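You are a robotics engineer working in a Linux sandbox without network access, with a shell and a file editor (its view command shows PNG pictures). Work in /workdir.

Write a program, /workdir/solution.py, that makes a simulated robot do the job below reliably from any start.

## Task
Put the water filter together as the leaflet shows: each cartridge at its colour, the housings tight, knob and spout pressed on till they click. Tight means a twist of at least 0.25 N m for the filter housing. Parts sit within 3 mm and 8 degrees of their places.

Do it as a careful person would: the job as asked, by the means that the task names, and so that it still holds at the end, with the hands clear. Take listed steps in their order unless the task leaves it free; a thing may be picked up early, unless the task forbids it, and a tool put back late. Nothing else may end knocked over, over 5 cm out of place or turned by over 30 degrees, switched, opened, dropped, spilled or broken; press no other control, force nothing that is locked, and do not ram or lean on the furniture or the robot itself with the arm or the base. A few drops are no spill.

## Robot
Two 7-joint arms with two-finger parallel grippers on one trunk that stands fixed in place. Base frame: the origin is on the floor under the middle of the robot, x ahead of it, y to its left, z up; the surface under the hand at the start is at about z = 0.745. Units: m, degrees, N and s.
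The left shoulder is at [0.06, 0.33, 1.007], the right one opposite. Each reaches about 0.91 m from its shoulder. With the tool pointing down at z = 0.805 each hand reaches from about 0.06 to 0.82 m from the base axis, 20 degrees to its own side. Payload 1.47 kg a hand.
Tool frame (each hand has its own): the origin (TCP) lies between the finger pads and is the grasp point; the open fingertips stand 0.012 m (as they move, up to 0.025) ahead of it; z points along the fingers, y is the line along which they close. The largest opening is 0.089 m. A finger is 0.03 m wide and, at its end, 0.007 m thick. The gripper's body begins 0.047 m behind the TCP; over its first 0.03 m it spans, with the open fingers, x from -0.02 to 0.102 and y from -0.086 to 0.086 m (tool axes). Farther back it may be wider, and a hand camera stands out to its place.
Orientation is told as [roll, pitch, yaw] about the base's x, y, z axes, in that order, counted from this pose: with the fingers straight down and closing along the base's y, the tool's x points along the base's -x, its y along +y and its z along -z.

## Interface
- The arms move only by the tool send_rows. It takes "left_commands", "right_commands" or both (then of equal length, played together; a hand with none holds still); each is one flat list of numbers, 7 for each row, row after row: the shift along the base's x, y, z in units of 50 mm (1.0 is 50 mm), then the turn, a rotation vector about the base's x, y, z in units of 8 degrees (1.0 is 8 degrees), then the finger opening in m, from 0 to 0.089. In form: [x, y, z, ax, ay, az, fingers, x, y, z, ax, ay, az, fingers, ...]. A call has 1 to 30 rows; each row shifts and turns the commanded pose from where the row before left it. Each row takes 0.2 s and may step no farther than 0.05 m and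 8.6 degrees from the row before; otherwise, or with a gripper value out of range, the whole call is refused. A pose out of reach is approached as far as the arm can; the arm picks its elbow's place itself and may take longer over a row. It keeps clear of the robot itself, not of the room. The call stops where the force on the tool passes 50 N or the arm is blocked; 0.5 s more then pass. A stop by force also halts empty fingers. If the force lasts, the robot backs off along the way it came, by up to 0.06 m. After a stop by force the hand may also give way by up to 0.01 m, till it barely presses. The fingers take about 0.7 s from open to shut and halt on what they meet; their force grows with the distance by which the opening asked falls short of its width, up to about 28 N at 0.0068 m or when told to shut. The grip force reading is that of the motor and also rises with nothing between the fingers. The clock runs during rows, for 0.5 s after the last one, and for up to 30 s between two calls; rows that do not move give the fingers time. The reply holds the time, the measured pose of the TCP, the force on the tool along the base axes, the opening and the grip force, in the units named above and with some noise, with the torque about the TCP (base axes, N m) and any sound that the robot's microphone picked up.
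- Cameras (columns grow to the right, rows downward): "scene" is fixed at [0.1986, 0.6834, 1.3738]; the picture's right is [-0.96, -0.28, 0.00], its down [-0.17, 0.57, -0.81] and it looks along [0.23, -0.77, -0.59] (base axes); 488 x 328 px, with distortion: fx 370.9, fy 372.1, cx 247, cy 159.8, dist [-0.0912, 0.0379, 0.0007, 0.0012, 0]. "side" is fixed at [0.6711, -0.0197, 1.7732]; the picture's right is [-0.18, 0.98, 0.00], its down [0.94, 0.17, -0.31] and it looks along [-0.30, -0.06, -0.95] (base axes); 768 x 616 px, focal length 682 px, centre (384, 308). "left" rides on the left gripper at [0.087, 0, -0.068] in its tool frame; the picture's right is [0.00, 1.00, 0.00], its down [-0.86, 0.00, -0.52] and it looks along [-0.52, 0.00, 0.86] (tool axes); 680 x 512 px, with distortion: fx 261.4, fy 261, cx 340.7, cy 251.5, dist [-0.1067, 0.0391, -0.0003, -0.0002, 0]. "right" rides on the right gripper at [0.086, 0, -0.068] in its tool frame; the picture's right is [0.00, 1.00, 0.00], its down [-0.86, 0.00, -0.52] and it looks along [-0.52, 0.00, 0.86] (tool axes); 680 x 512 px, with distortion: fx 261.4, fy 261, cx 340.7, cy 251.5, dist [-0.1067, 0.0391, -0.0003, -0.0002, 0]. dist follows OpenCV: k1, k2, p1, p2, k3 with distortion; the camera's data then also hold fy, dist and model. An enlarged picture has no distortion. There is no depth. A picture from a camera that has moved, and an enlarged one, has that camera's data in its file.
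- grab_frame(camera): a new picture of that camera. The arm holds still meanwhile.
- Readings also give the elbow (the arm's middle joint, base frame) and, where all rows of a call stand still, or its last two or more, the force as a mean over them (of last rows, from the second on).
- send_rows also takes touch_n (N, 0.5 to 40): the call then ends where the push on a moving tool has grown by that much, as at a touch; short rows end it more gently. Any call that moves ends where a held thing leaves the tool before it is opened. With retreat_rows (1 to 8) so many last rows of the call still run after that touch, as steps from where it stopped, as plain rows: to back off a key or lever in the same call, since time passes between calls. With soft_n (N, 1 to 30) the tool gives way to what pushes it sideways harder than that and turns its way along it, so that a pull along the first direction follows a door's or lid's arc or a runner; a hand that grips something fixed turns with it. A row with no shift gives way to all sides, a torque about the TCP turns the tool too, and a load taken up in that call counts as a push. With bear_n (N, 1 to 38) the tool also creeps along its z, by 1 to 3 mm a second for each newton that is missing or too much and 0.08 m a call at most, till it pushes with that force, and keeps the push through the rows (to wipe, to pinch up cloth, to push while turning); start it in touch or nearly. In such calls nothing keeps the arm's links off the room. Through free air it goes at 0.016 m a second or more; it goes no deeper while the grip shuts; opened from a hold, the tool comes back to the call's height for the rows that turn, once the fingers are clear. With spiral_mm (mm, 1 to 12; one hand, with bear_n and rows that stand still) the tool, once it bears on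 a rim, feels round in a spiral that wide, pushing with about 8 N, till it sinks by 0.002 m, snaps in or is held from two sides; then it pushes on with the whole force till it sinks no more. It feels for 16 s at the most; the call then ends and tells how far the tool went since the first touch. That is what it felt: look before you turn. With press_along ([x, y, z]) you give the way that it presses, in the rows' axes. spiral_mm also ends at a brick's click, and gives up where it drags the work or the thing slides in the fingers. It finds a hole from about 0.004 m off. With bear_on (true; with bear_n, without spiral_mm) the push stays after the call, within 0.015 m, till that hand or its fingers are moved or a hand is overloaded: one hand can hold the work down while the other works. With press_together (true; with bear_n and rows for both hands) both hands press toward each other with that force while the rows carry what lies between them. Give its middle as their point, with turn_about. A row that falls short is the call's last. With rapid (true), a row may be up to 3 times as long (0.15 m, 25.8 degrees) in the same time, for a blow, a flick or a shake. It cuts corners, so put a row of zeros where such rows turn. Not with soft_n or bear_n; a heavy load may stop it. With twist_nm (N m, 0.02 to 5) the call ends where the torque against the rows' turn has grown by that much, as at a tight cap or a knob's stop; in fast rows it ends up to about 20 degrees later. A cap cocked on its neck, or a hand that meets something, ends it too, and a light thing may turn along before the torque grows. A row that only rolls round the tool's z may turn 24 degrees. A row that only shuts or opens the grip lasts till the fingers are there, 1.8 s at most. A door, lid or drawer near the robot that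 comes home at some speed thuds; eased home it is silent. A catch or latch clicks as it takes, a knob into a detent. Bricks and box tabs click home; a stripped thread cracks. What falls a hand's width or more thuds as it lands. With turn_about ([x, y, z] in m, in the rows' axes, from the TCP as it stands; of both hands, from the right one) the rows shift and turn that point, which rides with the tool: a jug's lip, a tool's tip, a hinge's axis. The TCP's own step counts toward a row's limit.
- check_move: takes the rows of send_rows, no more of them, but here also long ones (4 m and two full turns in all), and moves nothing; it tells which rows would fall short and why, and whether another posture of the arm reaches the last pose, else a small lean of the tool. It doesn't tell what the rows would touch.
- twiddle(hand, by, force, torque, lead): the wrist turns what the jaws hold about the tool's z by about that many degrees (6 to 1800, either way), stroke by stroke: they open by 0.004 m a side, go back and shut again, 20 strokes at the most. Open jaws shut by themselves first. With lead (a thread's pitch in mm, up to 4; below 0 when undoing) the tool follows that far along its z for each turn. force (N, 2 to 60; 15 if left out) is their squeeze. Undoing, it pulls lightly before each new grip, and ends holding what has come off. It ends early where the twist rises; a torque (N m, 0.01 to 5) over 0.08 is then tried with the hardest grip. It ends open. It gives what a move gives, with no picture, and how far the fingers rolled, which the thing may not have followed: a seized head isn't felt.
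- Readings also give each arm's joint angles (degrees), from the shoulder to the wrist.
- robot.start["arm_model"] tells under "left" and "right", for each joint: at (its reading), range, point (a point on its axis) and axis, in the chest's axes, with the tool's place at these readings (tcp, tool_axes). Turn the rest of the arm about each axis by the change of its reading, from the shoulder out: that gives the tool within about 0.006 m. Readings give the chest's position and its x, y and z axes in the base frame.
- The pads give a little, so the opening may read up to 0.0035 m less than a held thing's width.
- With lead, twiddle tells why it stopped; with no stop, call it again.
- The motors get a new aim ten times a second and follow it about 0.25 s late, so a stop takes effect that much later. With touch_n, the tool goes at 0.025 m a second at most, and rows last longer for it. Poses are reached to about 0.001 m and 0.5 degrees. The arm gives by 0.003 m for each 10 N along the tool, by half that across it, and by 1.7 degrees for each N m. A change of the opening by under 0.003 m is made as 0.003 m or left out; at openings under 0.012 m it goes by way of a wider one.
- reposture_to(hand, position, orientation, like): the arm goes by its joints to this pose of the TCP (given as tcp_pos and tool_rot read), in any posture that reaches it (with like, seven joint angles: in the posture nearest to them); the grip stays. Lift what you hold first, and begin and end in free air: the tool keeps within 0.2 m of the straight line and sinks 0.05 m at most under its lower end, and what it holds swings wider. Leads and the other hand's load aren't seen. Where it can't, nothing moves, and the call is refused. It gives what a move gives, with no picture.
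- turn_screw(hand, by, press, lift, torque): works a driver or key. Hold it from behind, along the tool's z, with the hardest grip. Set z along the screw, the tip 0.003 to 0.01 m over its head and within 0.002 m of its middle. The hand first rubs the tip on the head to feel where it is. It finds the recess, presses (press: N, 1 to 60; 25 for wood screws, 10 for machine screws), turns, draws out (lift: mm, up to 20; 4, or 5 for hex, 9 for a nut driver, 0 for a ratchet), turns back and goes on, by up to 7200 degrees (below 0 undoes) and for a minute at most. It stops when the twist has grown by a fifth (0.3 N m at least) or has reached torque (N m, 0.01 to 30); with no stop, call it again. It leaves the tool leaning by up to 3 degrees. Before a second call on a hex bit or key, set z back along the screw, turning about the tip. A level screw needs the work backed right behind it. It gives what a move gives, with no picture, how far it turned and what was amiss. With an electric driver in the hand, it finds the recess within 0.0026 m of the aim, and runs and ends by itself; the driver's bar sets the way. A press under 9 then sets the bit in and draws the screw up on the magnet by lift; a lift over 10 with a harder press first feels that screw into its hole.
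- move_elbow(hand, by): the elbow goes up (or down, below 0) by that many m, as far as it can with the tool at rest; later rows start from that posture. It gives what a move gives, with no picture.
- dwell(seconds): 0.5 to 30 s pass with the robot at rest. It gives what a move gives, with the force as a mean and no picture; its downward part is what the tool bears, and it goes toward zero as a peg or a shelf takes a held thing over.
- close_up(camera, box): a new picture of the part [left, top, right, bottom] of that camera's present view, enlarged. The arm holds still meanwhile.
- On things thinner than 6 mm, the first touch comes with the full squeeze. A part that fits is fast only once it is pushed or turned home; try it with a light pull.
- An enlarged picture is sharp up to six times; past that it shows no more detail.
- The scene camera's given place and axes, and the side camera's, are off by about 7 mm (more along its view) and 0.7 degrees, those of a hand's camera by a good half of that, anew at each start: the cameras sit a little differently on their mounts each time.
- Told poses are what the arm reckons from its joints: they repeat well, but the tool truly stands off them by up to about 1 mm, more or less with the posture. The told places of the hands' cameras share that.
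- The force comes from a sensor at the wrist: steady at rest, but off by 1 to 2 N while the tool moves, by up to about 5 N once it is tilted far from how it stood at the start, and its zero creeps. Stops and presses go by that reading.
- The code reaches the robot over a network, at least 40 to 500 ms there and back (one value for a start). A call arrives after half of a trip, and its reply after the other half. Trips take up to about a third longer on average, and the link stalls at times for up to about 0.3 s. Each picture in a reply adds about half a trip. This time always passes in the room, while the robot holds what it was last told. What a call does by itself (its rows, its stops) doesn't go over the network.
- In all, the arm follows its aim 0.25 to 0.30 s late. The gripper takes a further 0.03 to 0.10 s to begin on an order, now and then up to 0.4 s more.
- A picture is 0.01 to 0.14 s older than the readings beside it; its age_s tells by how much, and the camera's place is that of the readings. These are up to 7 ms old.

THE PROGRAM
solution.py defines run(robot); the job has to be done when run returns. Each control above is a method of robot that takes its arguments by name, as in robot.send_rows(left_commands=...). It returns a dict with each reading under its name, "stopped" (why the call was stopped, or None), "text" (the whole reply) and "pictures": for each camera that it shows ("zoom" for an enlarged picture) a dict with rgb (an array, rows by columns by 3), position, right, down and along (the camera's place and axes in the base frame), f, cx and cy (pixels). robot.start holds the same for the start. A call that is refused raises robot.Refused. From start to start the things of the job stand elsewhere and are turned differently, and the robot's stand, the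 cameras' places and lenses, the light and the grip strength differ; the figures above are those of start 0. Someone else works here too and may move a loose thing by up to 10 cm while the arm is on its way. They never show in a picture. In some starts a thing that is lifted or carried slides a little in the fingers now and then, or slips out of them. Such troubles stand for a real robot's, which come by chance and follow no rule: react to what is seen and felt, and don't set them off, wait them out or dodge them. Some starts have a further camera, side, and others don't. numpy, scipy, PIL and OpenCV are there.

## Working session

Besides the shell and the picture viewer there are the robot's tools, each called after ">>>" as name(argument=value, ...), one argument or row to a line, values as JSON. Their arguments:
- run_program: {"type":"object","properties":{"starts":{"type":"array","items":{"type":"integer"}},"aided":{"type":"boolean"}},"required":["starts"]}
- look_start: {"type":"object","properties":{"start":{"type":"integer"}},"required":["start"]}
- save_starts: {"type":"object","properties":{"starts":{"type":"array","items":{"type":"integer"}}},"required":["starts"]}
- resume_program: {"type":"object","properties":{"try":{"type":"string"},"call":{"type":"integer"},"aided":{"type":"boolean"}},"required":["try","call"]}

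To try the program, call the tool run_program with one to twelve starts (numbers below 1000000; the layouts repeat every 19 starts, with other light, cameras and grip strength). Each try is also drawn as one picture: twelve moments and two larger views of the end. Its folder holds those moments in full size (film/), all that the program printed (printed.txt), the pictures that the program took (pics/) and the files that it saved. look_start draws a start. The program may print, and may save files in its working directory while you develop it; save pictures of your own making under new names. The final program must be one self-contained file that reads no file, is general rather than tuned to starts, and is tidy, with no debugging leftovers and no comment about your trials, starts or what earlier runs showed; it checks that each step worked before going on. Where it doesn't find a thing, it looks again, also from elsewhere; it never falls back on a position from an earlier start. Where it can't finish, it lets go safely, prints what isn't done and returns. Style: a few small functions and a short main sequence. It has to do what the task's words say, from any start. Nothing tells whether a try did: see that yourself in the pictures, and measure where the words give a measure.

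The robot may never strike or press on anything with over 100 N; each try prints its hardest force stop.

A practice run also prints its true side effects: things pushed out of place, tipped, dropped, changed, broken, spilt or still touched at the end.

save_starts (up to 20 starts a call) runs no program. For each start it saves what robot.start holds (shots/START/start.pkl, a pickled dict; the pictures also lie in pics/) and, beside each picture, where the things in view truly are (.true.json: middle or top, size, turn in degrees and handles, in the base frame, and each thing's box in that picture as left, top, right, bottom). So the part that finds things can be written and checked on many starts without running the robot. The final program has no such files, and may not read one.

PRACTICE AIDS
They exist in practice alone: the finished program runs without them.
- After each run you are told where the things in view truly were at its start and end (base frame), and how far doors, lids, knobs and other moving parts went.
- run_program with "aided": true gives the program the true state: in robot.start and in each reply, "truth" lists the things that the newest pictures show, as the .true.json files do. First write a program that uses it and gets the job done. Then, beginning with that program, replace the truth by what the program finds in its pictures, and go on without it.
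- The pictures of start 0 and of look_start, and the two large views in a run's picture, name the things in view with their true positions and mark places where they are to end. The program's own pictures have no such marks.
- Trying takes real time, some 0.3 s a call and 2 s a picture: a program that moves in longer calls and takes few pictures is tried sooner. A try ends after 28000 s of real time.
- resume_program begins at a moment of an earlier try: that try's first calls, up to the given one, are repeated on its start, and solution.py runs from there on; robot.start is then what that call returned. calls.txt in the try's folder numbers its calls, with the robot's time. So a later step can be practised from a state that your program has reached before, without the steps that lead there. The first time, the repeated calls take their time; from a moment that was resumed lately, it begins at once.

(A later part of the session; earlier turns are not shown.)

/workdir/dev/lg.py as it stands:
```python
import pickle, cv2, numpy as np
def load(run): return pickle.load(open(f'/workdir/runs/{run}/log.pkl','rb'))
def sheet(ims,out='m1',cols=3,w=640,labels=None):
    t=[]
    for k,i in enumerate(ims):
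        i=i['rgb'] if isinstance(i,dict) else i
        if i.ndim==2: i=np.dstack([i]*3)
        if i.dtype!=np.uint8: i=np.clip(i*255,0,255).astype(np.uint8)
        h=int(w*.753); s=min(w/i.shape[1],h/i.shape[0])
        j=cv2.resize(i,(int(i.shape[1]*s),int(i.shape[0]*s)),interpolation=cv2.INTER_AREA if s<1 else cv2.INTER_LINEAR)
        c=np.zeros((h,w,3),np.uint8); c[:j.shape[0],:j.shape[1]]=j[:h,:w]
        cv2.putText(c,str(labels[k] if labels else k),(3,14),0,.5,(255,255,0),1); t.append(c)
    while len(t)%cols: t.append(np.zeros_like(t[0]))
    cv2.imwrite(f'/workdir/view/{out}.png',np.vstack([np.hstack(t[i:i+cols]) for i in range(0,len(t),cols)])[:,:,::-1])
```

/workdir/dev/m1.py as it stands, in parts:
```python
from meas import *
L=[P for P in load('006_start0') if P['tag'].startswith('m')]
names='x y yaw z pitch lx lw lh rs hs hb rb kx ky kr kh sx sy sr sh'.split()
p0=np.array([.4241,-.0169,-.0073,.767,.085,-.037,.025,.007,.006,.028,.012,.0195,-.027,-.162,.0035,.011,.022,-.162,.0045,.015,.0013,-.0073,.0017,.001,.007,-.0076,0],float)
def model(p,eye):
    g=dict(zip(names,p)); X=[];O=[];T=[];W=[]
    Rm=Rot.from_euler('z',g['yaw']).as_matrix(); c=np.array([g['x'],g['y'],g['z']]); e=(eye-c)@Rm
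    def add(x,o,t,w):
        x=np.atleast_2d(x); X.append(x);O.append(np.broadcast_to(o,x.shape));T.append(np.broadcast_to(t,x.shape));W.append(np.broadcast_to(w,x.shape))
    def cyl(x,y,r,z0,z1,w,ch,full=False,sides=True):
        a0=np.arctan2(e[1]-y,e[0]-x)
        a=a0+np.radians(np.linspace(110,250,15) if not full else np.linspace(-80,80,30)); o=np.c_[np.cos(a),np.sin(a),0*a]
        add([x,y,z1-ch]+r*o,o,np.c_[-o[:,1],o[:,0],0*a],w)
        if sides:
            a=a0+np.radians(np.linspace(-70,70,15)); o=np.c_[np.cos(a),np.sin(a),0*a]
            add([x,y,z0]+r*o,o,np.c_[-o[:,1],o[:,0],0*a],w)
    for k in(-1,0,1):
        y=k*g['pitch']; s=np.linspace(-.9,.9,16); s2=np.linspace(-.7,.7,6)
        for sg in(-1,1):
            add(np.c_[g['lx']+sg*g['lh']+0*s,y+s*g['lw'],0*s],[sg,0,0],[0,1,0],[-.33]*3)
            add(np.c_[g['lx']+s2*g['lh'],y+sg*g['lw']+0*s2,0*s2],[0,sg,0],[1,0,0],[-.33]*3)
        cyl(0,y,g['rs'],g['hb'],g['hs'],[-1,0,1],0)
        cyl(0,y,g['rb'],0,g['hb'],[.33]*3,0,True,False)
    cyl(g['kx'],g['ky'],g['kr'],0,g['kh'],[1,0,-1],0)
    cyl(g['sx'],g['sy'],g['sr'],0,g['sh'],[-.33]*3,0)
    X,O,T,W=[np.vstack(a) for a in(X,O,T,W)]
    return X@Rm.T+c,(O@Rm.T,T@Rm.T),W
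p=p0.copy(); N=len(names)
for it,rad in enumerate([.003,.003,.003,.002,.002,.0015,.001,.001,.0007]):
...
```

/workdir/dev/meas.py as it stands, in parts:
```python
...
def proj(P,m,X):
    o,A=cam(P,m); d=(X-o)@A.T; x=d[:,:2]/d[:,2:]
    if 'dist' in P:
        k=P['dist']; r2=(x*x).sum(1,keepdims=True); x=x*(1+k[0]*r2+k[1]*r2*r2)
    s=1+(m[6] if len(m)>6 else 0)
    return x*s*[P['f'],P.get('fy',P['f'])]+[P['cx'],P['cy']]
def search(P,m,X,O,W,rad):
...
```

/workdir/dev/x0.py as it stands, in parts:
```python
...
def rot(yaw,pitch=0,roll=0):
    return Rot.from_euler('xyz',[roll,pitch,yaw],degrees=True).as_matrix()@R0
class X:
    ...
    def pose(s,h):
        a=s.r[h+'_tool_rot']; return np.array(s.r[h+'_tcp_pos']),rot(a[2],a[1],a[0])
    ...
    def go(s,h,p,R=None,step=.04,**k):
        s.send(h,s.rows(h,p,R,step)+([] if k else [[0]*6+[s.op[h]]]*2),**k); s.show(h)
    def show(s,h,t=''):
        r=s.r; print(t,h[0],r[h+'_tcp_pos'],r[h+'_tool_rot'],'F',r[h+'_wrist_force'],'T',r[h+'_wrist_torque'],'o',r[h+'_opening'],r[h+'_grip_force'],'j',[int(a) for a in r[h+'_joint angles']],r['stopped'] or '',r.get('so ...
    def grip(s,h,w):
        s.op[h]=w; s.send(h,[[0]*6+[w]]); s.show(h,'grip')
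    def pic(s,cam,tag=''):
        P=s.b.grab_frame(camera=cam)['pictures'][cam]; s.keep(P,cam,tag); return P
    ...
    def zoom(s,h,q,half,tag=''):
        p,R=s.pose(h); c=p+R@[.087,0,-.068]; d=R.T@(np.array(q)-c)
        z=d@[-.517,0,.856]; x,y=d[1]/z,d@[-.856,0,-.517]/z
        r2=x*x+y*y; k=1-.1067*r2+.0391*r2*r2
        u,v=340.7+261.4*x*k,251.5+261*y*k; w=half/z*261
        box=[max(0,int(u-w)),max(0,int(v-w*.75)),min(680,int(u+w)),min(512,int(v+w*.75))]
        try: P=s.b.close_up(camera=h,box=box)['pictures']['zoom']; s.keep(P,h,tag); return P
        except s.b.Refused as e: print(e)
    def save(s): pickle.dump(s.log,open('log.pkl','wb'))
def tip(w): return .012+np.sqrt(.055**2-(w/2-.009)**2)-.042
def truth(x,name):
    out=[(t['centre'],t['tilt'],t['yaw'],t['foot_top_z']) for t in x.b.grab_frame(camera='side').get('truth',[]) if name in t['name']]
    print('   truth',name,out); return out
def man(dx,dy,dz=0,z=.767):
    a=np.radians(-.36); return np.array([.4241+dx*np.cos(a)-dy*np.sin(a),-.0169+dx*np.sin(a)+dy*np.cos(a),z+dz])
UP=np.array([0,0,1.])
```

>>> run_program(
  starts=[0],
  aided=true,
)

```text
start 0: the program ran to its end; ended at 106 s after 82 calls; force stops 1, the hardest at 50 N; side effects: none; picture: runs/007_start0/film.png
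truly, at the start (base frame, m): seal ring middle [0.332, -0.007, 0.758], turned -2.0 degrees; sediment cartridge middle [0.528, 0.166, 0.792], turned 140.0 degrees; cartridge stopper middle [0.542, -0.041, 0.757], turned 111.0 degrees; seal ring middle [0.33, -0.094, 0.758], turned -2.0 degrees; carbon cartridge middle [0.619, 0.256, 0.792], turned 172.0 degrees; cartridge stopper middle [0.647, 0.167, 0.757], turned 6.0 degrees; seal ring middle [0.327, -0.181, 0.758], turned -2.0 degrees; ceramic cartridge middle [0.348, 0.191, 0.792], turned 145.0 degrees; cartridge stopper middle [0.417, 0.276, 0.757], turned 171.0 degrees; filter housing middle [0.542, -0.284, 0.815], turned 3.0 degrees; filter housing middle [0.441, -0.25, 0.815], turned 0.0 degrees; filter housing middle [0.395, -0.377, 0.771], turned 115.0 degrees; swan spout middle [0.52, -0.178, 0.835], turned -94.0 degrees; tap knob middle [0.307, -0.28, 0.755], turned -72.0 degrees; seal rest middle [0.33, -0.094, 0.75], turned -92.0 degrees; spout stand middle [0.521, -0.163, 0.759], turned -94.0 degrees
truly, at the end (base frame, m): seal ring middle [0.332, -0.007, 0.758], turned -2.0 degrees; sediment cartridge middle [0.425, 0.07, 0.834], turned 139.0 degrees; cartridge stopper middle [0.542, -0.041, 0.757], turned 111.0 degrees; seal ring middle [0.33, -0.094, 0.758], turned -2.0 degrees; carbon cartridge middle [0.619, 0.256, 0.792], turned 172.0 degrees; cartridge stopper middle [0.647, 0.167, 0.757], turned 6.0 degrees; seal ring middle [0.327, -0.181, 0.758], turned -2.0 degrees; ceramic cartridge middle [0.348, 0.191, 0.792], turned 145.0 degrees; cartridge stopper middle [0.426, 0.07, 0.889], turned 168.0 degrees; filter housing middle [0.542, -0.284, 0.815], turned 3.0 degrees; filter housing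 middle [0.441, -0.25, 0.815], turned 0.0 degrees; filter housing middle [0.395, -0.377, 0.771], turned 115.0 degrees; swan spout middle [0.52, -0.178, 0.835], turned -94.0 degrees; tap knob middle [0.307, -0.28, 0.755], turned -72.0 degrees; wooden dowel middle [0.565, 0.423, 0.821], turned 0.0 degrees; brown studded roller middle [0.385, 0.41, 0.76], turned -90.0 degrees
: the force on the tool changed by as much as was asked; the commanded pose now lies on the row's line, as far along as the tool got 
cart foot 0.01204356842335097
grip l [0.4249, 0.069, 0.8767] [0.2, 0.0, 89.7] F [-0.1, -0.1, 0.0] T [0.02, -0.02, 0.0] o 0.0496 0.1 j [25, 3, 10, 129, 0, 47, -54]  
 l [0.4244, 0.0674, 0.9754] [0.2, 0.0, 89.8] F [0.3, -0.2, 0.0] T [0.03, 0.05, -0.01] o 0.0496 0.0 j [24, -4, 10, 120, 0, 64, -55]  
   truth sediment [([0.425, 0.07, 0.834], 0, 140.0, [0.787, 0.882])]
 l [0.4167, 0.2768, 0.9698] [0.2, 0.0, 89.8] F [0.0, -0.1, 0.1] T [0.01, 0.0, -0.01] o 0.0396 0.1 j [14, -21, -5, 137, -2, 63, -80]  
 l [0.4173, 0.2752, 0.8505] [0.1, -0.1, 89.8] F [0.2, -0.1, 0.2] T [0.02, 0.03, -0.01] o 0.0396 0.1 j [14, -9, -5, 148, -1, 41, -80]  
 l [0.4173, 0.277, 0.7855] [0.2, -0.1, 89.8] F [0.2, -0.3, 0.3] T [0.04, 0.03, 0.0] o 0.0396 0.0 j [14, 1, -5, 151, 0, 28, -81]  
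grip l [0.4173, 0.2769, 0.7856] [0.2, -0.1, 89.7] F [0.2, -0.2, 0.2] T [0.02, 0.02, 0.0] o 0.0141 24.3 j [14, 0, -5, 151, 0, 28, -81]  
 l [0.4164, 0.2748, 0.9704] [0.2, -0.1, 89.7] F [0.0, -0.1, 0.1] T [0.01, -0.01, 0.0] o 0.0141 24.5 j [14, -21, -4, 137, -1, 64, -79]  
 l [0.4247, 0.0682, 0.963] [0.2, 0.0, 89.7] F [0.4, -0.2, -0.1] T [0.02, 0.06, -0.01] o 0.0141 24.5 j [24, -3, 11, 121, 0, 62, -55]  
 l [0.4248, 0.0681, 0.9294] [0.2, -0.1, 89.7] F [0.4, 0.1, 0.1] T [-0.03, 0.05, -0.01] o 0.0137 24.1 j [24, -1, 11, 124, 0, 56, -54]  
 l [0.425, 0.0681, 0.9193] [0.2, -0.1, 89.7] F [0.2, -0.1, -0.1] T [0.02, 0.02, 0.0] o 0.0137 24.4 j [24, 0, 11, 125, 0, 55, -54] stopped in row 6 (left hand): the force on the tool changed by as much as was asked; the commanded pose now lies on the row's line, as far along as the tool got 
stopper foot 0.10309501553035694
grip l [0.4253, 0.0683, 0.9194] [0.2, -0.1, 89.8] F [0.1, -0.1, 0.1] T [0.01, 0.01, 0.0] o 0.0296 0.0 j [24, 0, 11, 125, 0, 55, -54]  
 l [0.4244, 0.0679, 0.9753] [0.2, 0.0, 89.8] F [0.3, -0.5, 0.1] T [0.07, 0.04, -0.01] o 0.0296 0.1 j [24, -4, 11, 120, 1, 64, -55]  
 l [0.3995, 0.2504, 1.0504] [0.2, 0.0, 89.8] F [0.2, -0.4, 0.1] T [0.06, 0.03, -0.01] o 0.0296 0.1 j [16, -25, -2, 127, -1, 77, -76]  
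   truth stopper [([0.542, -0.041, 0.757], 0, 111.0, [0.745, 0.77]), ([0.647, 0.167, 0.757], 0, 6.0, [0.745, 0.77]), ([0.426, 0.07, 0.889], 2, 168.0, [0.876, 0.902])]
   truth ring [([0.332, -0.007, 0.758], 0, -2.0, [0.756, 0.76]), ([0.33, -0.094, 0.758], 0, -2.0, [0.756, 0.76]), ([0.327, -0.181, 0.758], 0, -2.0, [0.756, 0.76])]
```

```bash
cd /workdir; cut -c1-190 runs/007_start0/printed.txt | head -16; cd dev; python3 -c "
from lg import *
L=load('007_start0')
sheet(L[:5]+L[15:],cols=4,w=480)
"
```

```text
 r [0.3, -0.3598, 1.1498] [0.0, 0.0, -0.1] F [0.3, 0.0, 0.0] T [0.0, 0.05, 0.0] o 0.0888 0.0 j [-54, -49, 23, 120, 17, 105, 146]  
grip l [0.4591, 0.0591, 0.9874] [0.0, 0.0, 0.0] F [-0.1, 0.0, 0.0] T [0.0, -0.01, 0.0] o 0.0 22.4 j [28, 1, 5, 111, 0, 66, -145]  
 l [0.4238, 0.0256, 0.8363] [0.0, 0.0, 0.0] F [0.3, -0.2, -0.1] T [0.03, 0.05, -0.01] o 0.0 22.8 j [31, 11, 8, 126, -2, 42, -138]  
 l [0.4239, 0.0253, 0.7995] [0.0, 0.0, 0.0] F [0.0, 0.0, 0.5] T [0.02, 0.0, 0.0] o 0.0 22.7 j [31, 16, 8, 127, -4, 36, -137] stopped in row 3 (left hand): the force on the tool changed by as
touch l [0.4239, 0.0253, 0.7995] [0.0, 0.0, 0.0] F [0.0, -0.1, 0.4] T [0.02, 0.02, 0.0] o 0.0 22.9 j [31, 16, 8, 127, -4, 36, -137]  
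top 0.7752413601349979
 l [0.4251, 0.0239, 0.887] [0.0, 0.0, 0.0] F [0.1, -0.2, -0.1] T [0.03, 0.02, -0.01] o 0.0 22.7 j [30, 6, 10, 122, -1, 50, -138]  
 l [0.3311, -0.0079, 0.8598] [0.1, -0.1, 88.1] F [0.3, 0.1, 0.0] T [0.0, 0.04, -0.01] o 0.0681 0.1 j [38, 2, 13, 133, 0, 44, -40]  
 l [0.3375, -0.0071, 0.7839] [-1.4, 0.2, 88.6] F [2.5, 3.8, 13.4] T [0.04, -0.58, 0.13] o 0.0703 4.9 j [38, 12, 11, 136, -6, 30, -35]  
grip l [0.3379, -0.007, 0.7863] [-1.7, 0.6, 88.8] F [1.4, 5.8, 17.5] T [0.05, -0.74, 0.2] o 0.0625 5.0 j [38, 11, 11, 137, -6, 29, -35]  
grip l [0.3389, -0.0069, 0.7876] [-2.1, 0.5, 88.7] F [1.8, 6.7, 20.7] T [0.14, -0.8, 0.28] o 0.0551 4.3 j [38, 11, 11, 137, -7, 30, -35]  
 l [0.3258, -0.0063, 0.8386] [0.0, 0.1, 87.8] F [0.2, 0.2, 0.2] T [-0.03, 0.02, -0.01] o 0.0533 0.1 j [37, 3, 14, 135, -1, 40, -39]  
 l [0.4244, 0.0678, 0.8453] [0.0, 0.1, 88.1] F [0.1, -0.1, 0.4] T [0.02, 0.02, 0.0] o 0.0533 0.1 j [28, 6, 7, 131, -1, 42, -55]  
 l [0.4243, 0.0678, 0.799] [0.1, 0.0, 88.1] F [0.1, 0.1, 0.0] T [-0.02, 0.02, 0.0] o 0.0533 0.1 j [28, 12, 7, 132, -2, 35, -54]  
grip l [0.4244, 0.0678, 0.7991] [0.0, 0.1, 88.1] F [0.3, 0.1, 0.1] T [-0.01, 0.04, 0.0] o 0.0625 0.1 j [28, 12, 7, 132, -2, 35, -54]  
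 l [0.4246, 0.0681, 0.8661] [0.0, 0.1, 88.1] F [0.1, -0.3, -0.1] T [0.04, 0.02, -0.01] o 0.0625 0.0 j [27, 4, 7, 130, 0, 45, -55]  
```

View /workdir/view/m1.png

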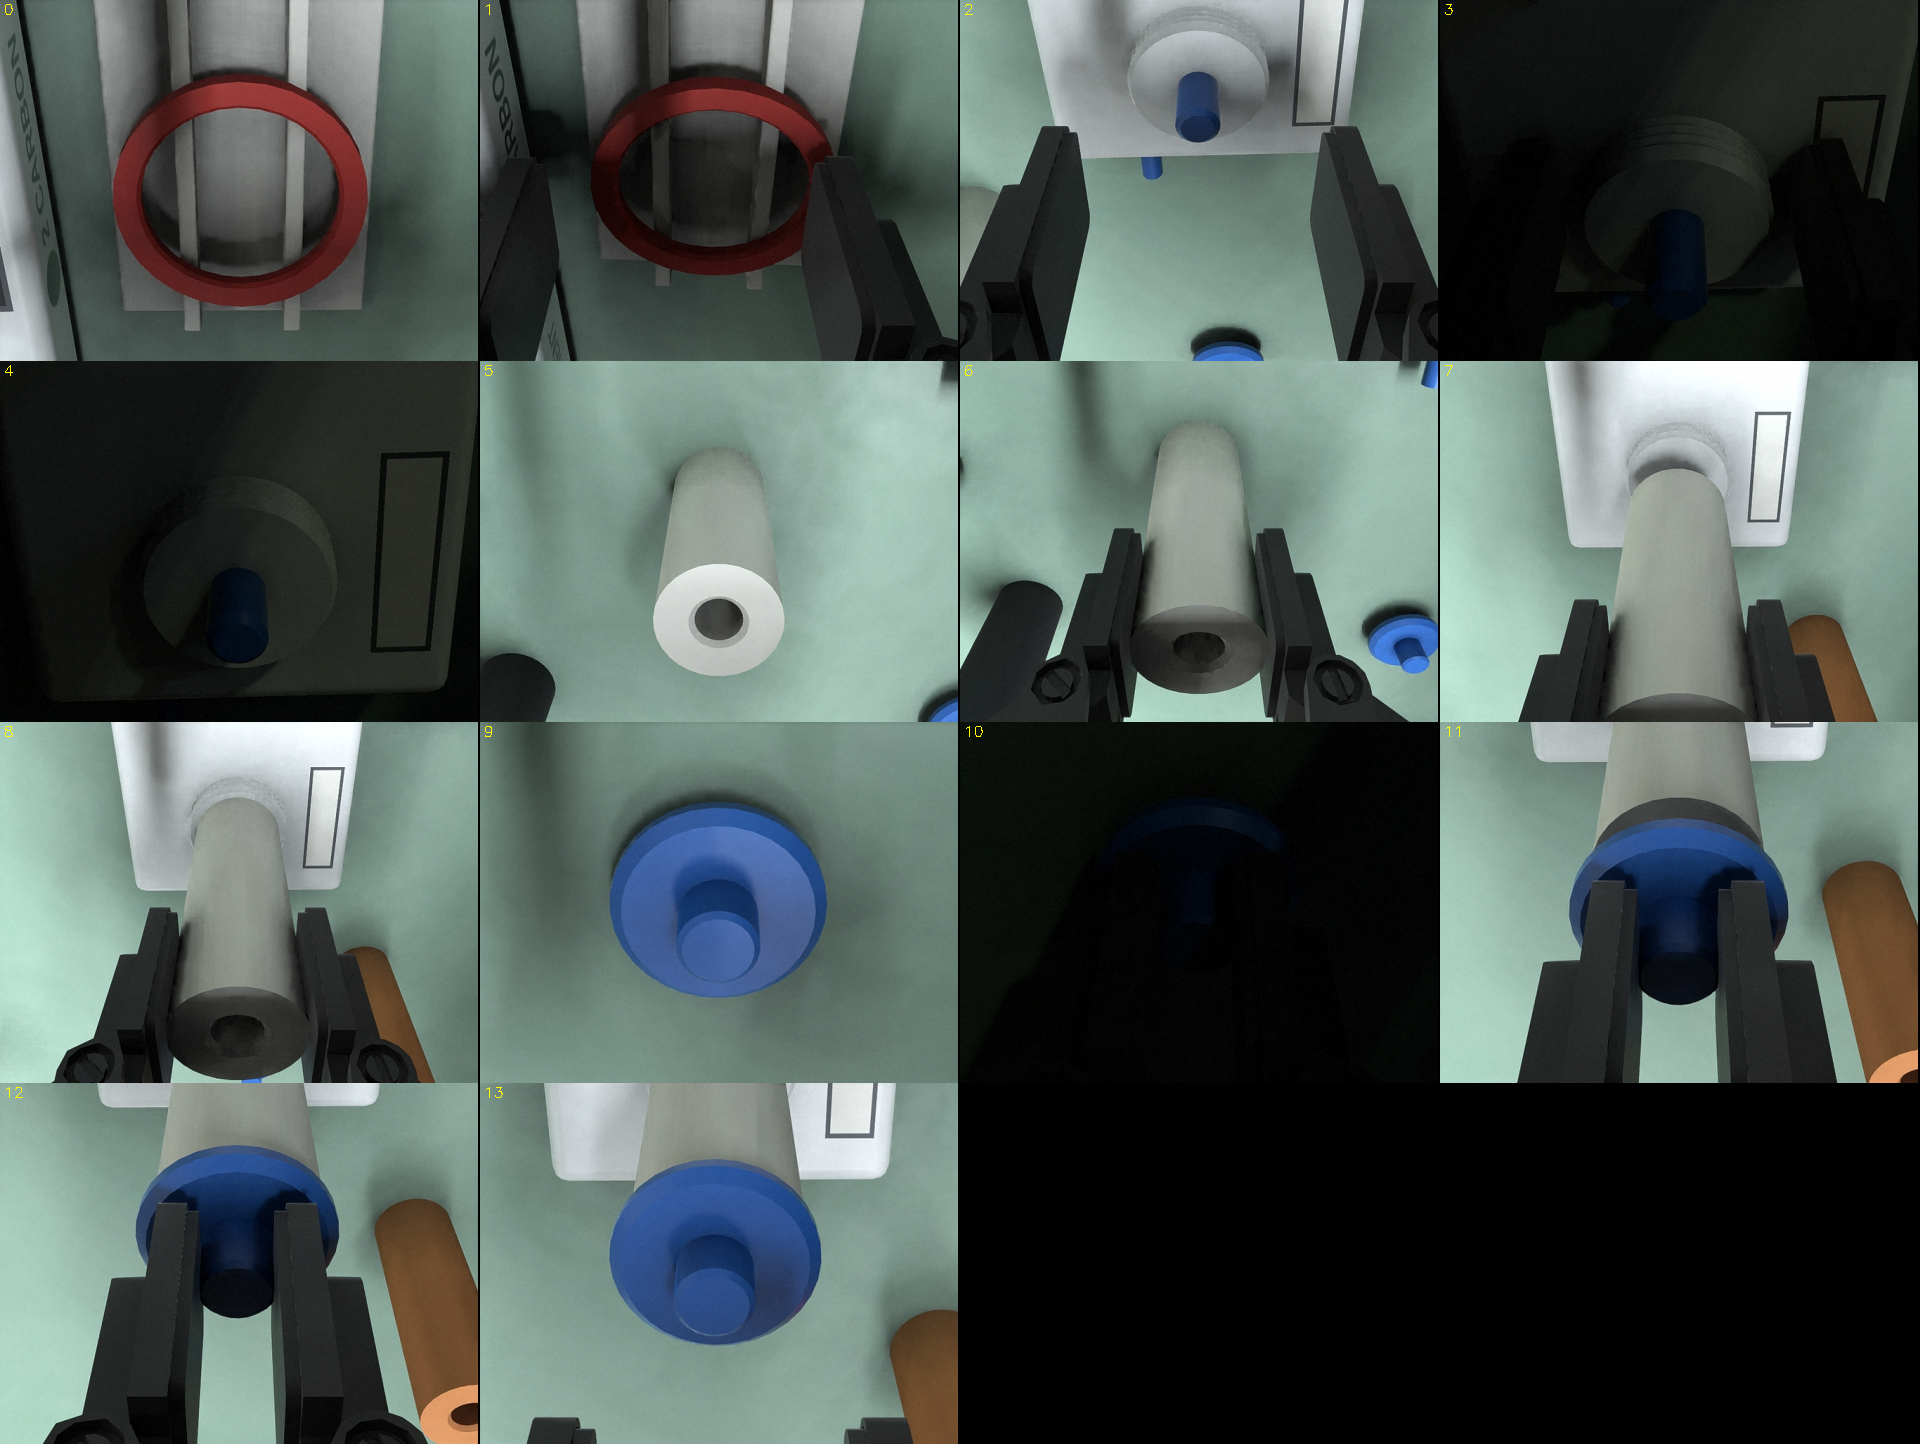

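```bash
cd /workdir; sed -i 's/z=.767/z=.775/; s/r\[.stopped.\] or ..,/(r["stopped"] or "")[:70],/' dev/x0.py; cat dev/x0.py > solution.py; cat >> solution.py <<'E'
def run(robot):
    x=X(robot); h='left'
    x.go('right',(.3,-.36,1.15))
    for k,(ry,rx,w) in enumerate(((-.008,.332,.053),(-.095,.330,.051),(-.182,.327,.0545))):
        x.op[h]=.062
        x.go(h,(rx,ry,.88),rot(0))
        x.go(h,(rx,ry,.7575+tip(w)),step=.02)
        x.go(h,(rx,ry,.7563+tip(w)),step=.002,touch_n=3)
        x.grip(h,w); x.zoom(h,(rx,ry,.758),.05,'ring')
        x.go(h,(rx,ry,.85),step=.02)
        t=man(0,.085-.085*k)
        x.go(h,t+UP*.07); x.zoom(h,t+UP*.05,.05,'ring')
        x.go(h,t+UP*(.001+tip(w)),step=.003,touch_n=4); x.zoom(h,t,.05,'ring')
        x.grip(h,.062); x.go(h,t+UP*.09); x.zoom(h,t,.05,'ring')
    x.op[h]=.062; t=man(0,.085); x.go(h,t+UP*.09,rot(88)); x.zoom(h,t,.05,'dark'); x.pic(h,'dark'); x.zoom(h,t,.08,'dark'); x.zoom(h,t+[0,.02,0],.05,'dark')
    x.go(h,(.4,.25,1.05)); truth(x,'ring')
    h='right'
    c=np.array([.441,-.25,.885]); t=man(0,.085)+[0,.001,0]
    x.op[h]=.07; x.go(h,c+UP*.1,rot(90)); x.zoom(h,c-UP*.07,.08,'hous')
    x.go(h,c+UP*(tip(.048)-.02),step=.02); x.grip(h,0); x.zoom(h,c-UP*.1,.06,'hous')
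    zz=.14+tip(.048)-.02
    x.go(h,c+UP*.12); x.go(h,t+UP*(zz+.09)); x.go(h,t+UP*(zz+.02)); x.zoom(h,t+UP*.02,.05,'hous')
    x.go(h,t+UP*(zz),step=.003,touch_n=5); print('foot',x.pose(h)[0][2]-zz-.775); x.zoom(h,t+UP*.02,.05,'hous')
    for i in range(2):
        x.r=robot.twiddle(hand=h,by=1440,force=25,torque=.35,lead=3); print(x.r['text'][-400:]); print([k for k in x.r if not k.startswith(('left','right'))]); x.show(h,'tw'); print('foot',x.pose(h)[0][2]-zz-.775)
        x.zoom(h,t+UP*.02,.05,'hous'); truth(x,'housing')
    x.op[h]=.07; x.go(h,t+UP*.25)
    x.save()
E
```

```text
(no output)
```

>>> run_program(
  starts=[0],
  aided=true,
)

```text
start 0: the program ran to its end; ended at 167 s after 65 calls; force stops 0; side effects: none; picture: runs/008_start0/film.png
truly, at the start (base frame, m): seal ring middle [0.332, -0.007, 0.758], turned -2.0 degrees; sediment cartridge middle [0.528, 0.166, 0.792], turned 140.0 degrees; cartridge stopper middle [0.542, -0.041, 0.757], turned 111.0 degrees; seal ring middle [0.33, -0.094, 0.758], turned -2.0 degrees; carbon cartridge middle [0.619, 0.256, 0.792], turned 172.0 degrees; cartridge stopper middle [0.647, 0.167, 0.757], turned 6.0 degrees; seal ring middle [0.327, -0.181, 0.758], turned -2.0 degrees; ceramic cartridge middle [0.348, 0.191, 0.792], turned 145.0 degrees; cartridge stopper middle [0.417, 0.276, 0.757], turned 171.0 degrees; filter housing middle [0.542, -0.284, 0.815], turned 3.0 degrees; filter housing middle [0.441, -0.25, 0.815], turned 0.0 degrees; filter housing middle [0.395, -0.377, 0.771], turned 115.0 degrees; swan spout middle [0.52, -0.178, 0.835], turned -94.0 degrees; tap knob middle [0.307, -0.28, 0.755], turned -72.0 degrees; seal rest middle [0.33, -0.094, 0.75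], turned -92.0 degrees; spout stand middle [0.521, -0.163, 0.759], turned -94.0 degrees
truly, at the end (base frame, m): seal ring middle [0.332, -0.007, 0.758], turned -2.0 degrees; sediment cartridge middle [0.528, 0.166, 0.792], turned 140.0 degrees; cartridge stopper middle [0.542, -0.041, 0.757], turned 111.0 degrees; seal ring middle [0.329, -0.095, 0.758], turned -2.0 degrees; carbon cartridge middle [0.619, 0.256, 0.792], turned 172.0 degrees; cartridge stopper middle [0.647, 0.167, 0.757], turned 6.0 degrees; seal ring middle [0.425, -0.1, 0.777], turned 0.0 degrees; ceramic cartridge middle [0.348, 0.191, 0.792], turned 145.0 degrees; cartridge stopper middle [0.417, 0.276, 0.757], turned 171.0 degrees; filter housing middle [0.542, -0.284, 0.815], turned 3.0 degrees; filter housing middle [0.425, 0.07, 0.85], turned 0.0 degrees; filter housing middle [0.395, -0.377, 0.771], turned 115.0 degrees; swan spout middle [0.52, -0.178, 0.835], turned -94.0 degrees; tap knob middle [0.307, -0.28, 0.755], turned -72.0 degrees; wooden dowel middle [0.565, 0.423, 0.821], turned 0.0 degrees; brown studded roller middle [0.385, 0.41, 0.76], turned -90.0 degrees
4, -0.2497, 1.0051] [-0.1, 0.0, 90.0] F [0.0, 0.1, -0.6] T [-0.01, 0.0, 0.0] o 0.0488 27.8 j [-32, -22, 38, 127, 14, 70, 89]  
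 r [0.4246, 0.0688, 1.0076] [-0.2, 0.0, 90.0] F [0.0, -0.3, -0.6] T [0.05, -0.01, 0.0] o 0.0488 27.6 j [-5, 23, 64, 94, -22, 76, 152]  
 r [0.4237, 0.0685, 0.9377] [-0.1, 0.0, 90.0] F [0.1, -0.3, -1.1] T [0.04, 0.01, 0.0] o 0.0488 27.3 j [-5, 27, 62, 102, -26, 66, 155]  
 r [0.425, 0.0702, 0.9307] [-0.1, -0.1, 90.1] F [0.0, 2.3, -0.4] T [0.05, 0.02, 0.0] o 0.0488 27.5 j [-4, 27, 61, 102, -26, 65, 155] stopped in row 5 (right hand): the force on the tool changed by as muc 
foot 0.01278497377870813
 89.6]
right_wrist_force: [-0.2, -0.1, 0.0]
right_mean force: [-0.02, 0.05, 0.2]
right_wrist_torque: [0.02, -0.03, -0.01]
right_opening: 0.0729
right_grip_force: 0.0
right_joint angles: [31.8, 16.6, 17.6, 103.8, -5.5, 60.7, 141.8]
right_elbow: [0.1639, -0.2471, 1.274]
chest position: [0.0, -0.0, 1.007]
chest axes: [[1.0, 0.0, 0.0], [0.0, 1.0, 0.0], [0.0, 0.0, 1.0]]
fingers rolled: 900.0
strokes: 6
['stopped', 'text', 'time_s', 'chest position', 'chest axes', 'fingers rolled', 'strokes', 'truth', 'pictures']
tw r [0.4253, 0.0696, 0.9246] [0.3, 0.1, 89.6] F [-0.2, -0.1, 0.0] T [0.02, -0.03, -0.01] o 0.0729 0.0 j [31, 16, 17, 103, -5, 60, 141]  
foot 0.0066849737787081365
   truth housing [([0.542, -0.284, 0.815], 0, 3.0, [0.745, 0.885]), ([0.425, 0.07, 0.851], 0, 179.0, [0.781, 0.921]), ([0.395, -0.377, 0.771], 91, 115.0, [0.743, 0.798])]
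rce: [0.08, 0.08, 0.27]
right_wrist_torque: [-0.02, 0.0, 0.0]
right_opening: 0.0729
right_grip_force: 0.1
right_joint angles: [29.7, 16.8, 20.0, 103.8, -6.8, 60.8, 90.1]
right_elbow: [0.1659, -0.249, 1.2729]
chest position: [0.0, -0.0, 1.007]
chest axes: [[1.0, 0.0, 0.0], [0.0, 1.0, 0.0], [0.0, 0.0, 1.0]]
fingers rolled: 137.0
strokes: 3
stopped: the twist at the wrist rose to the torque asked for
['stopped', 'text', 'time_s', 'chest position', 'chest axes', 'fingers rolled', 'strokes', 'truth', 'pictures']
tw r [0.4254, 0.0696, 0.9243] [0.3, 0.2, 142.2] F [0.0, 0.2, 0.0] T [-0.02, 0.0, 0.0] o 0.0729 0.1 j [29, 16, 20, 103, -6, 60, 90] the twist at the wrist rose to the torque asked for 
foot 0.0063849737787081695
   truth housing [([0.542, -0.284, 0.815], 0, 3.0, [0.745, 0.885]), ([0.425, 0.07, 0.85], 0, 0.0, [0.779, 0.92]), ([0.395, -0.377, 0.771], 91, 115.0, [0.743, 0.798])]
 r [0.4243, 0.0683, 1.0253] [0.3, 0.2, 142.2] F [0.0, 0.1, 0.0] T [0.0, 0.01, -0.01] o 0.0696 0.1 j [29, 13, 20, 91, -4, 76, 88]
```

```bash
cd /workdir; cut -c1-130 runs/008_start0/printed.txt | sed -n '3,10p;12,14p;21,28p'; grep -n -i "stopped\|twist" runs/008_start0/printed.txt | cut -c1-200; cat runs/008_start0/calls.txt | tail -12; cd dev; python3 -c "
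from lg import *
L=load('008_start0')
sheet(L[:2]+L[4:6]+L[8:],cols=5,w=384)
"
```

```text
 l [0.3322, -0.0077, 0.7794] [0.0, 0.0, 0.0] F [0.3, -0.1, 0.1] T [0.01, 0.04, 0.0] o 0.0622 0.0 j [36, 13, 13, 136, -6, 30, -124]
 l [0.3322, -0.0078, 0.7784] [0.0, 0.0, 0.0] F [0.3, -0.1, 0.4] T [0.01, 0.04, 0.0] o 0.0622 0.1 j [36, 13, 13, 136, -6, 30, -124]
grip l [0.3321, -0.0077, 0.7784] [0.0, 0.0, 0.0] F [0.3, 0.0, 0.4] T [0.02, 0.04, 0.0] o 0.0533 1.6 j [36, 13, 13, 136, -6, 30, -1
 l [0.3318, -0.0089, 0.8505] [0.0, 0.0, 0.0] F [0.2, -0.2, -0.1] T [0.02, 0.03, -0.01] o 0.0529 0.0 j [35, 3, 15, 134, -1, 42, -12
 l [0.4244, 0.0683, 0.8449] [0.0, 0.0, 0.0] F [0.2, -0.2, 0.0] T [0.02, 0.02, -0.01] o 0.0529 0.1 j [26, 6, 9, 131, -1, 42, -143] 
 l [0.4244, 0.0681, 0.7982] [0.0, 0.0, 0.0] F [0.1, 0.0, 0.1] T [0.0, 0.01, 0.0] o 0.0529 0.0 j [26, 12, 9, 132, -3, 34, -141]  
grip l [0.4243, 0.0682, 0.798] [0.0, 0.0, 0.0] F [0.0, 0.1, 0.1] T [-0.01, -0.01, 0.0] o 0.0622 0.1 j [26, 12, 9, 132, -3, 34, -14
 l [0.4249, 0.0684, 0.8652] [0.0, 0.0, 0.0] F [0.2, -0.2, -0.3] T [0.02, 0.03, 0.0] o 0.0622 0.0 j [25, 4, 10, 130, -1, 45, -143] 
 l [0.33, -0.0945, 0.7798] [0.0, 0.0, 0.0] F [0.0, 0.0, 0.1] T [0.0, 0.0, 0.0] o 0.0622 0.1 j [42, 23, 14, 120, -9, 36, -115]  
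 l [0.3301, -0.0955, 0.7787] [0.0, 0.0, 0.0] F [0.2, -0.1, -0.1] T [0.01, 0.04, 0.0] o 0.0622 0.0 j [43, 23, 14, 120, -10, 36, -11
grip l [0.3301, -0.0954, 0.7788] [0.0, 0.0, 0.0] F [0.2, -0.2, -0.1] T [0.02, 0.04, -0.01] o 0.0514 0.6 j [43, 23, 14, 120, -10, 3
 l [0.3271, -0.1821, 0.7788] [0.0, 0.0, 0.0] F [0.1, -0.1, 0.0] T [0.02, 0.01, 0.0] o 0.0622 0.0 j [48, 35, 16, 101, -13, 44, -108
 l [0.3271, -0.1821, 0.779] [0.0, 0.0, 0.0] F [0.1, -0.2, 0.1] T [0.03, 0.01, 0.0] o 0.0622 0.1 j [48, 35, 16, 101, -13, 44, -108]
grip l [0.3271, -0.1822, 0.779] [0.0, 0.0, 0.0] F [0.1, -0.2, 0.1] T [0.03, 0.01, 0.0] o 0.0548 0.2 j [48, 35, 16, 101, -13, 44, -
 l [0.3266, -0.1812, 0.8497] [0.0, 0.0, 0.0] F [0.3, -0.3, 0.0] T [0.04, 0.04, -0.01] o 0.0548 0.2 j [48, 28, 16, 99, -9, 53, -111
 l [0.4238, -0.1023, 0.8445] [0.0, 0.0, 0.0] F [0.2, -0.2, 0.1] T [0.03, 0.02, 0.0] o 0.0548 0.1 j [36, 26, 14, 103, -8, 51, -124]
 l [0.4239, -0.1011, 0.7973] [0.1, 0.0, 0.0] F [0.0, 2.6, -0.7] T [0.03, -0.01, -0.01] o 0.0551 1.1 j [37, 31, 14, 104, -10, 45, -
grip l [0.4242, -0.1022, 0.7985] [0.1, 0.1, 0.0] F [0.0, -0.1, 0.2] T [0.01, 0.0, -0.01] o 0.0625 0.1 j [37, 31, 14, 104, -10, 45,
 l [0.4228, -0.1015, 0.8649] [0.1, 0.0, 0.0] F [0.2, -0.2, 0.2] T [0.02, 0.02, -0.01] o 0.0625 0.1 j [35, 24, 16, 102, -8, 54, -12
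38: r [0.425, 0.0702, 0.9307] [-0.1, -0.1, 90.1] F [0.0, 2.3, -0.4] T [0.05, 0.02, 0.0] o 0.0488 27.5 j [-4, 27, 61, 102, -26, 65, 155] stopped in row 5 (right hand): the force on the tool changed by 
52:['stopped', 'text', 'time_s', 'chest position', 'chest axes', 'fingers rolled', 'strokes', 'truth', 'pictures']
66:stopped: the twist at the wrist rose to the torque asked for
67:['stopped', 'text', 'time_s', 'chest position', 'chest axes', 'fingers rolled', 'strokes', 'truth', 'pictures']
68:tw r [0.4254, 0.0696, 0.9243] [0.3, 0.2, 142.2] F [0.0, 0.2, 0.0] T [-0.02, 0.0, 0.0] o 0.0729 0.1 j [29, 16, 20, 103, -6, 60, 90] the twist at the wrist rose to the torque asked for 
54 71.5 s send_rows
55 73.0 s send_rows
56 73.3 s close_up
57 74.9 s send_rows
58 75.0 s close_up
59 138.4 s twiddle
60 138.6 s close_up
61 138.7 s grab_frame
62 164.6 s twiddle
63 164.7 s close_up
64 164.9 s grab_frame
65 166.6 s send_rows
```

View /workdir/view/m1.png

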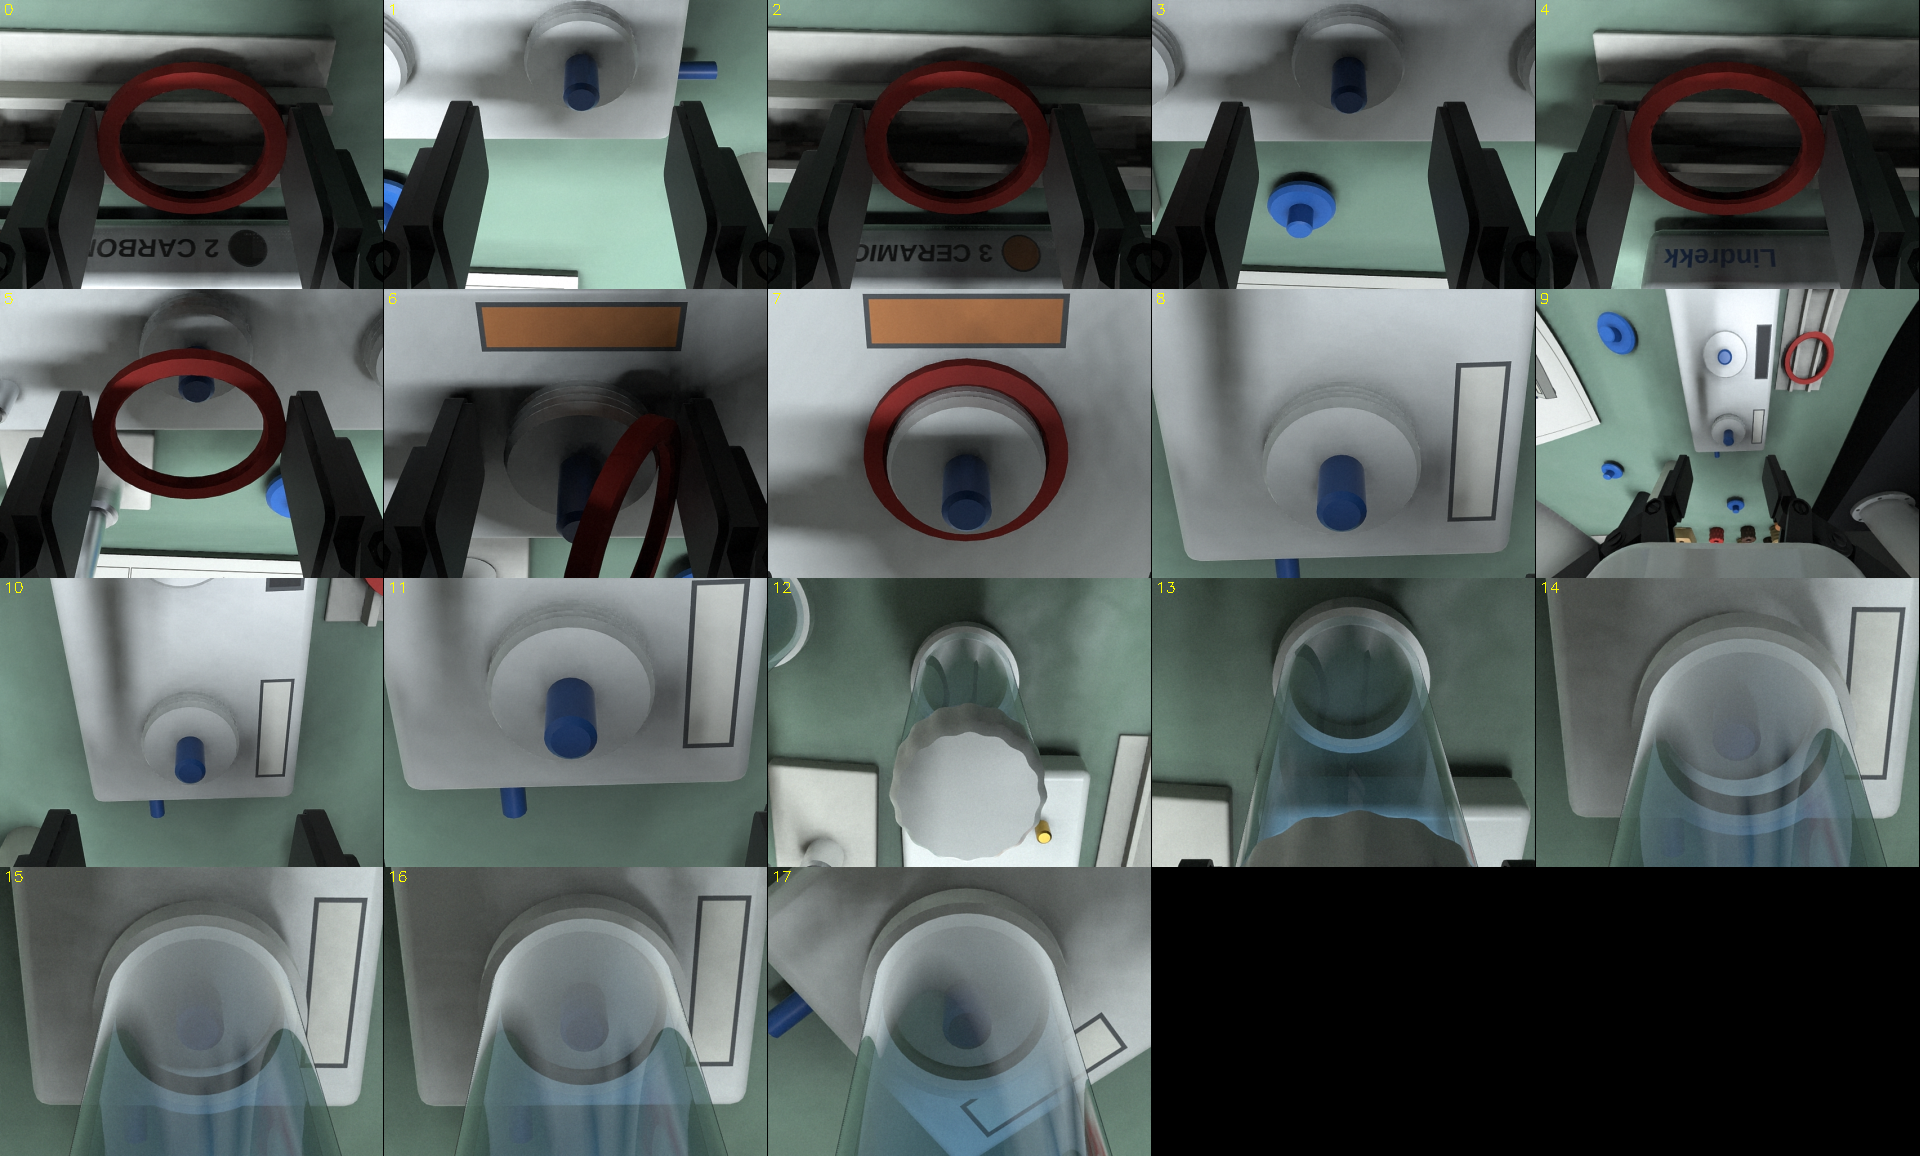

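```bash
cd /workdir/dev; cat > m2.py <<'E'
from meas import *
import re
src=open('m1.py').read()
names='x y yaw z pitch lx lw lh rs hs hb rb kx ky kr kh sx sy sr sh'.split()
exec(src[src.index('def model'):src.index('p=p0.copy()')])
G=np.array([.085,-.037,.025,.007,.006,.0283,.0118,.0195,-.026,-.163,.0039,.011,.024,-.163,.005,.015])
def fit(L,p0,sig):
    p=p0.copy()
    for it,rad in enumerate([.005,.004,.003,.002,.001,.0007]):
        obs=[]
        for P in L:
            X,O,W=model(np.r_[0,0,0,0,G],(P['position']-p[[0,1,3]])); T=lambda q,X:Rot.from_euler('z',q[2]).apply(X)+q[[0,1,3]]
            obs.append((X,)+search(P,p[4:],T(p,X),O,W,rad))
        def res(q):
            return np.concatenate([(((proj(P,q[4:],T(q,X))-u)*n).sum(1)/px)[ok]/(rad/4) for P,(X,u,n,ok,px) in zip(L,obs)]+[(q-p0)/sig])
        r=least_squares(res,p,loss='soft_l1' if it<2 else 'cauchy',x_scale=sig,max_nfev=30); p=r.x
    return p,np.median(abs(r.fun))*rad/4*1000
L=[P for P in load('006_start0') if P['tag'].startswith('m')]
p0=np.array([.4241,-.0169,0,.775,.0013,-.003,-.005,.001,.007,-.0076])
p,e=fit(L,p0,np.array([.01,.01,.1,1e-5,.01,.01,.01,.02,.02,.02])); print(np.round(p*1000,2),e)
groups={}
for P in L+[Q for Q in load('008_start0') if Q['tag']=='dark']+[load('008_start0')[i] for i in(1,3,5,7)]+[load('007_start0')[i] for i in (2,)]: groups.setdefault((tuple(np.round(P['r']['left_tcp_pos'],2)),round(P['r']['left_tool_rot'][2])),[]).append(P)
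for k,g in groups.items():
    q,e=fit(g,p,np.array([.01,.01,.01,.01]+[1e-6]*6)); print([float(a) for a in k[0]],k[1],np.round(q[:4]*1000,2),round(e,2))
P=L[0]; print(P['position'],P['r']['left_tcp_pos'])
for g in groups.values():
    P=g[0]; a=P['r']['left_tool_rot']; R=Rot.from_euler('xyz',a,degrees=True).as_matrix()@np.diag([-1,1,-1]); print(np.round(R.T@(P['position']-P['r']['left_tcp_pos'])*1000,1),np.round(R.T@P['along'],4))
E
python3 m2.py
```

```text
[424.07 -16.85  -2.53 775.     1.2   -3.18  -5.3    1.16   5.57  -3.26] 0.09167113424859609
[0.44, -0.03, 1.0] 0 [424.12 -16.88  -2.57 774.72] 0.07
[0.46, -0.03, 0.9] 0 [424.4  -16.62  -2.6  775.26] 0.04
[0.42, 0.0, 0.95] 90 [424.   -16.81  -2.66 774.9 ] 0.03
[0.39, -0.03, 0.95] 180 [424.17 -16.86  -2.92 774.93] 0.03
[0.42, -0.06, 0.95] -90 [423.99 -16.69  -3.1  775.15] 0.04
[0.42, -0.03, 1.05] 180 [423.93 -16.92  -2.54 775.03] 0.03
[0.42, -0.01, 1.0] 90 [424.11 -16.96  -2.61 774.84] 0.04
[0.43, 0.07, 0.87] 88 [ 4.2400e+02 -1.6300e+01 -2.9000e-01  7.7487e+02] 0.05
[0.42, 0.07, 0.84] 0 [424.06 -16.42  -2.08 775.  ] 0.03
[0.42, 0.07, 0.87] 0 [424.39 -16.32  -1.36 775.13] 0.02
[0.42, -0.02, 0.85] 0 [424.14 -16.33  -1.45 774.99] 0.02
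[0.42, -0.02, 0.87] 0 [424.24 -16.25  -1.67 775.23] 0.02
[0.42, 0.07, 0.85] 88 [423.97 -16.24  -1.95 774.47] 0.02
[ 0.3499 -0.0312  1.0684] [0.4372, -0.0304, 1.0001]
[ 87.3  -0.8 -68.3] [-0.5169 -0.0014  0.856 ]
[ 87.3  -1.1 -68.7] [-0.517  -0.0014  0.856 ]
[ 87.6   1.  -68.6] [-5.157e-01  2.000e-04  8.567e-01]
[ 86.    1.4 -68.2] [-0.5182  0.0013  0.8553]
[ 85.5  -1.  -68.5] [-5.192e-01 -3.000e-04  8.546e-01]
[ 85.7   1.  -68.2] [-0.5181  0.0029  0.8553]
[ 87.8   0.8 -68.8] [-0.5149  0.0014  0.8572]
[ 87.5   1.1 -68.5] [-0.5148  0.001   0.8573]
[ 87.4  -1.  -68.3] [-0.5172 -0.0013  0.8559]
[ 87.4  -1.1 -68.7] [-0.5165 -0.0009  0.8562]
[ 87.7  -0.9 -68.3] [-5.169e-01 -8.000e-04  8.560e-01]
[ 87.3  -0.8 -68.8] [-5.169e-01 -4.000e-04  8.560e-01]
[ 87.9   0.9 -68.2] [-0.5158  0.001   0.8567]
```

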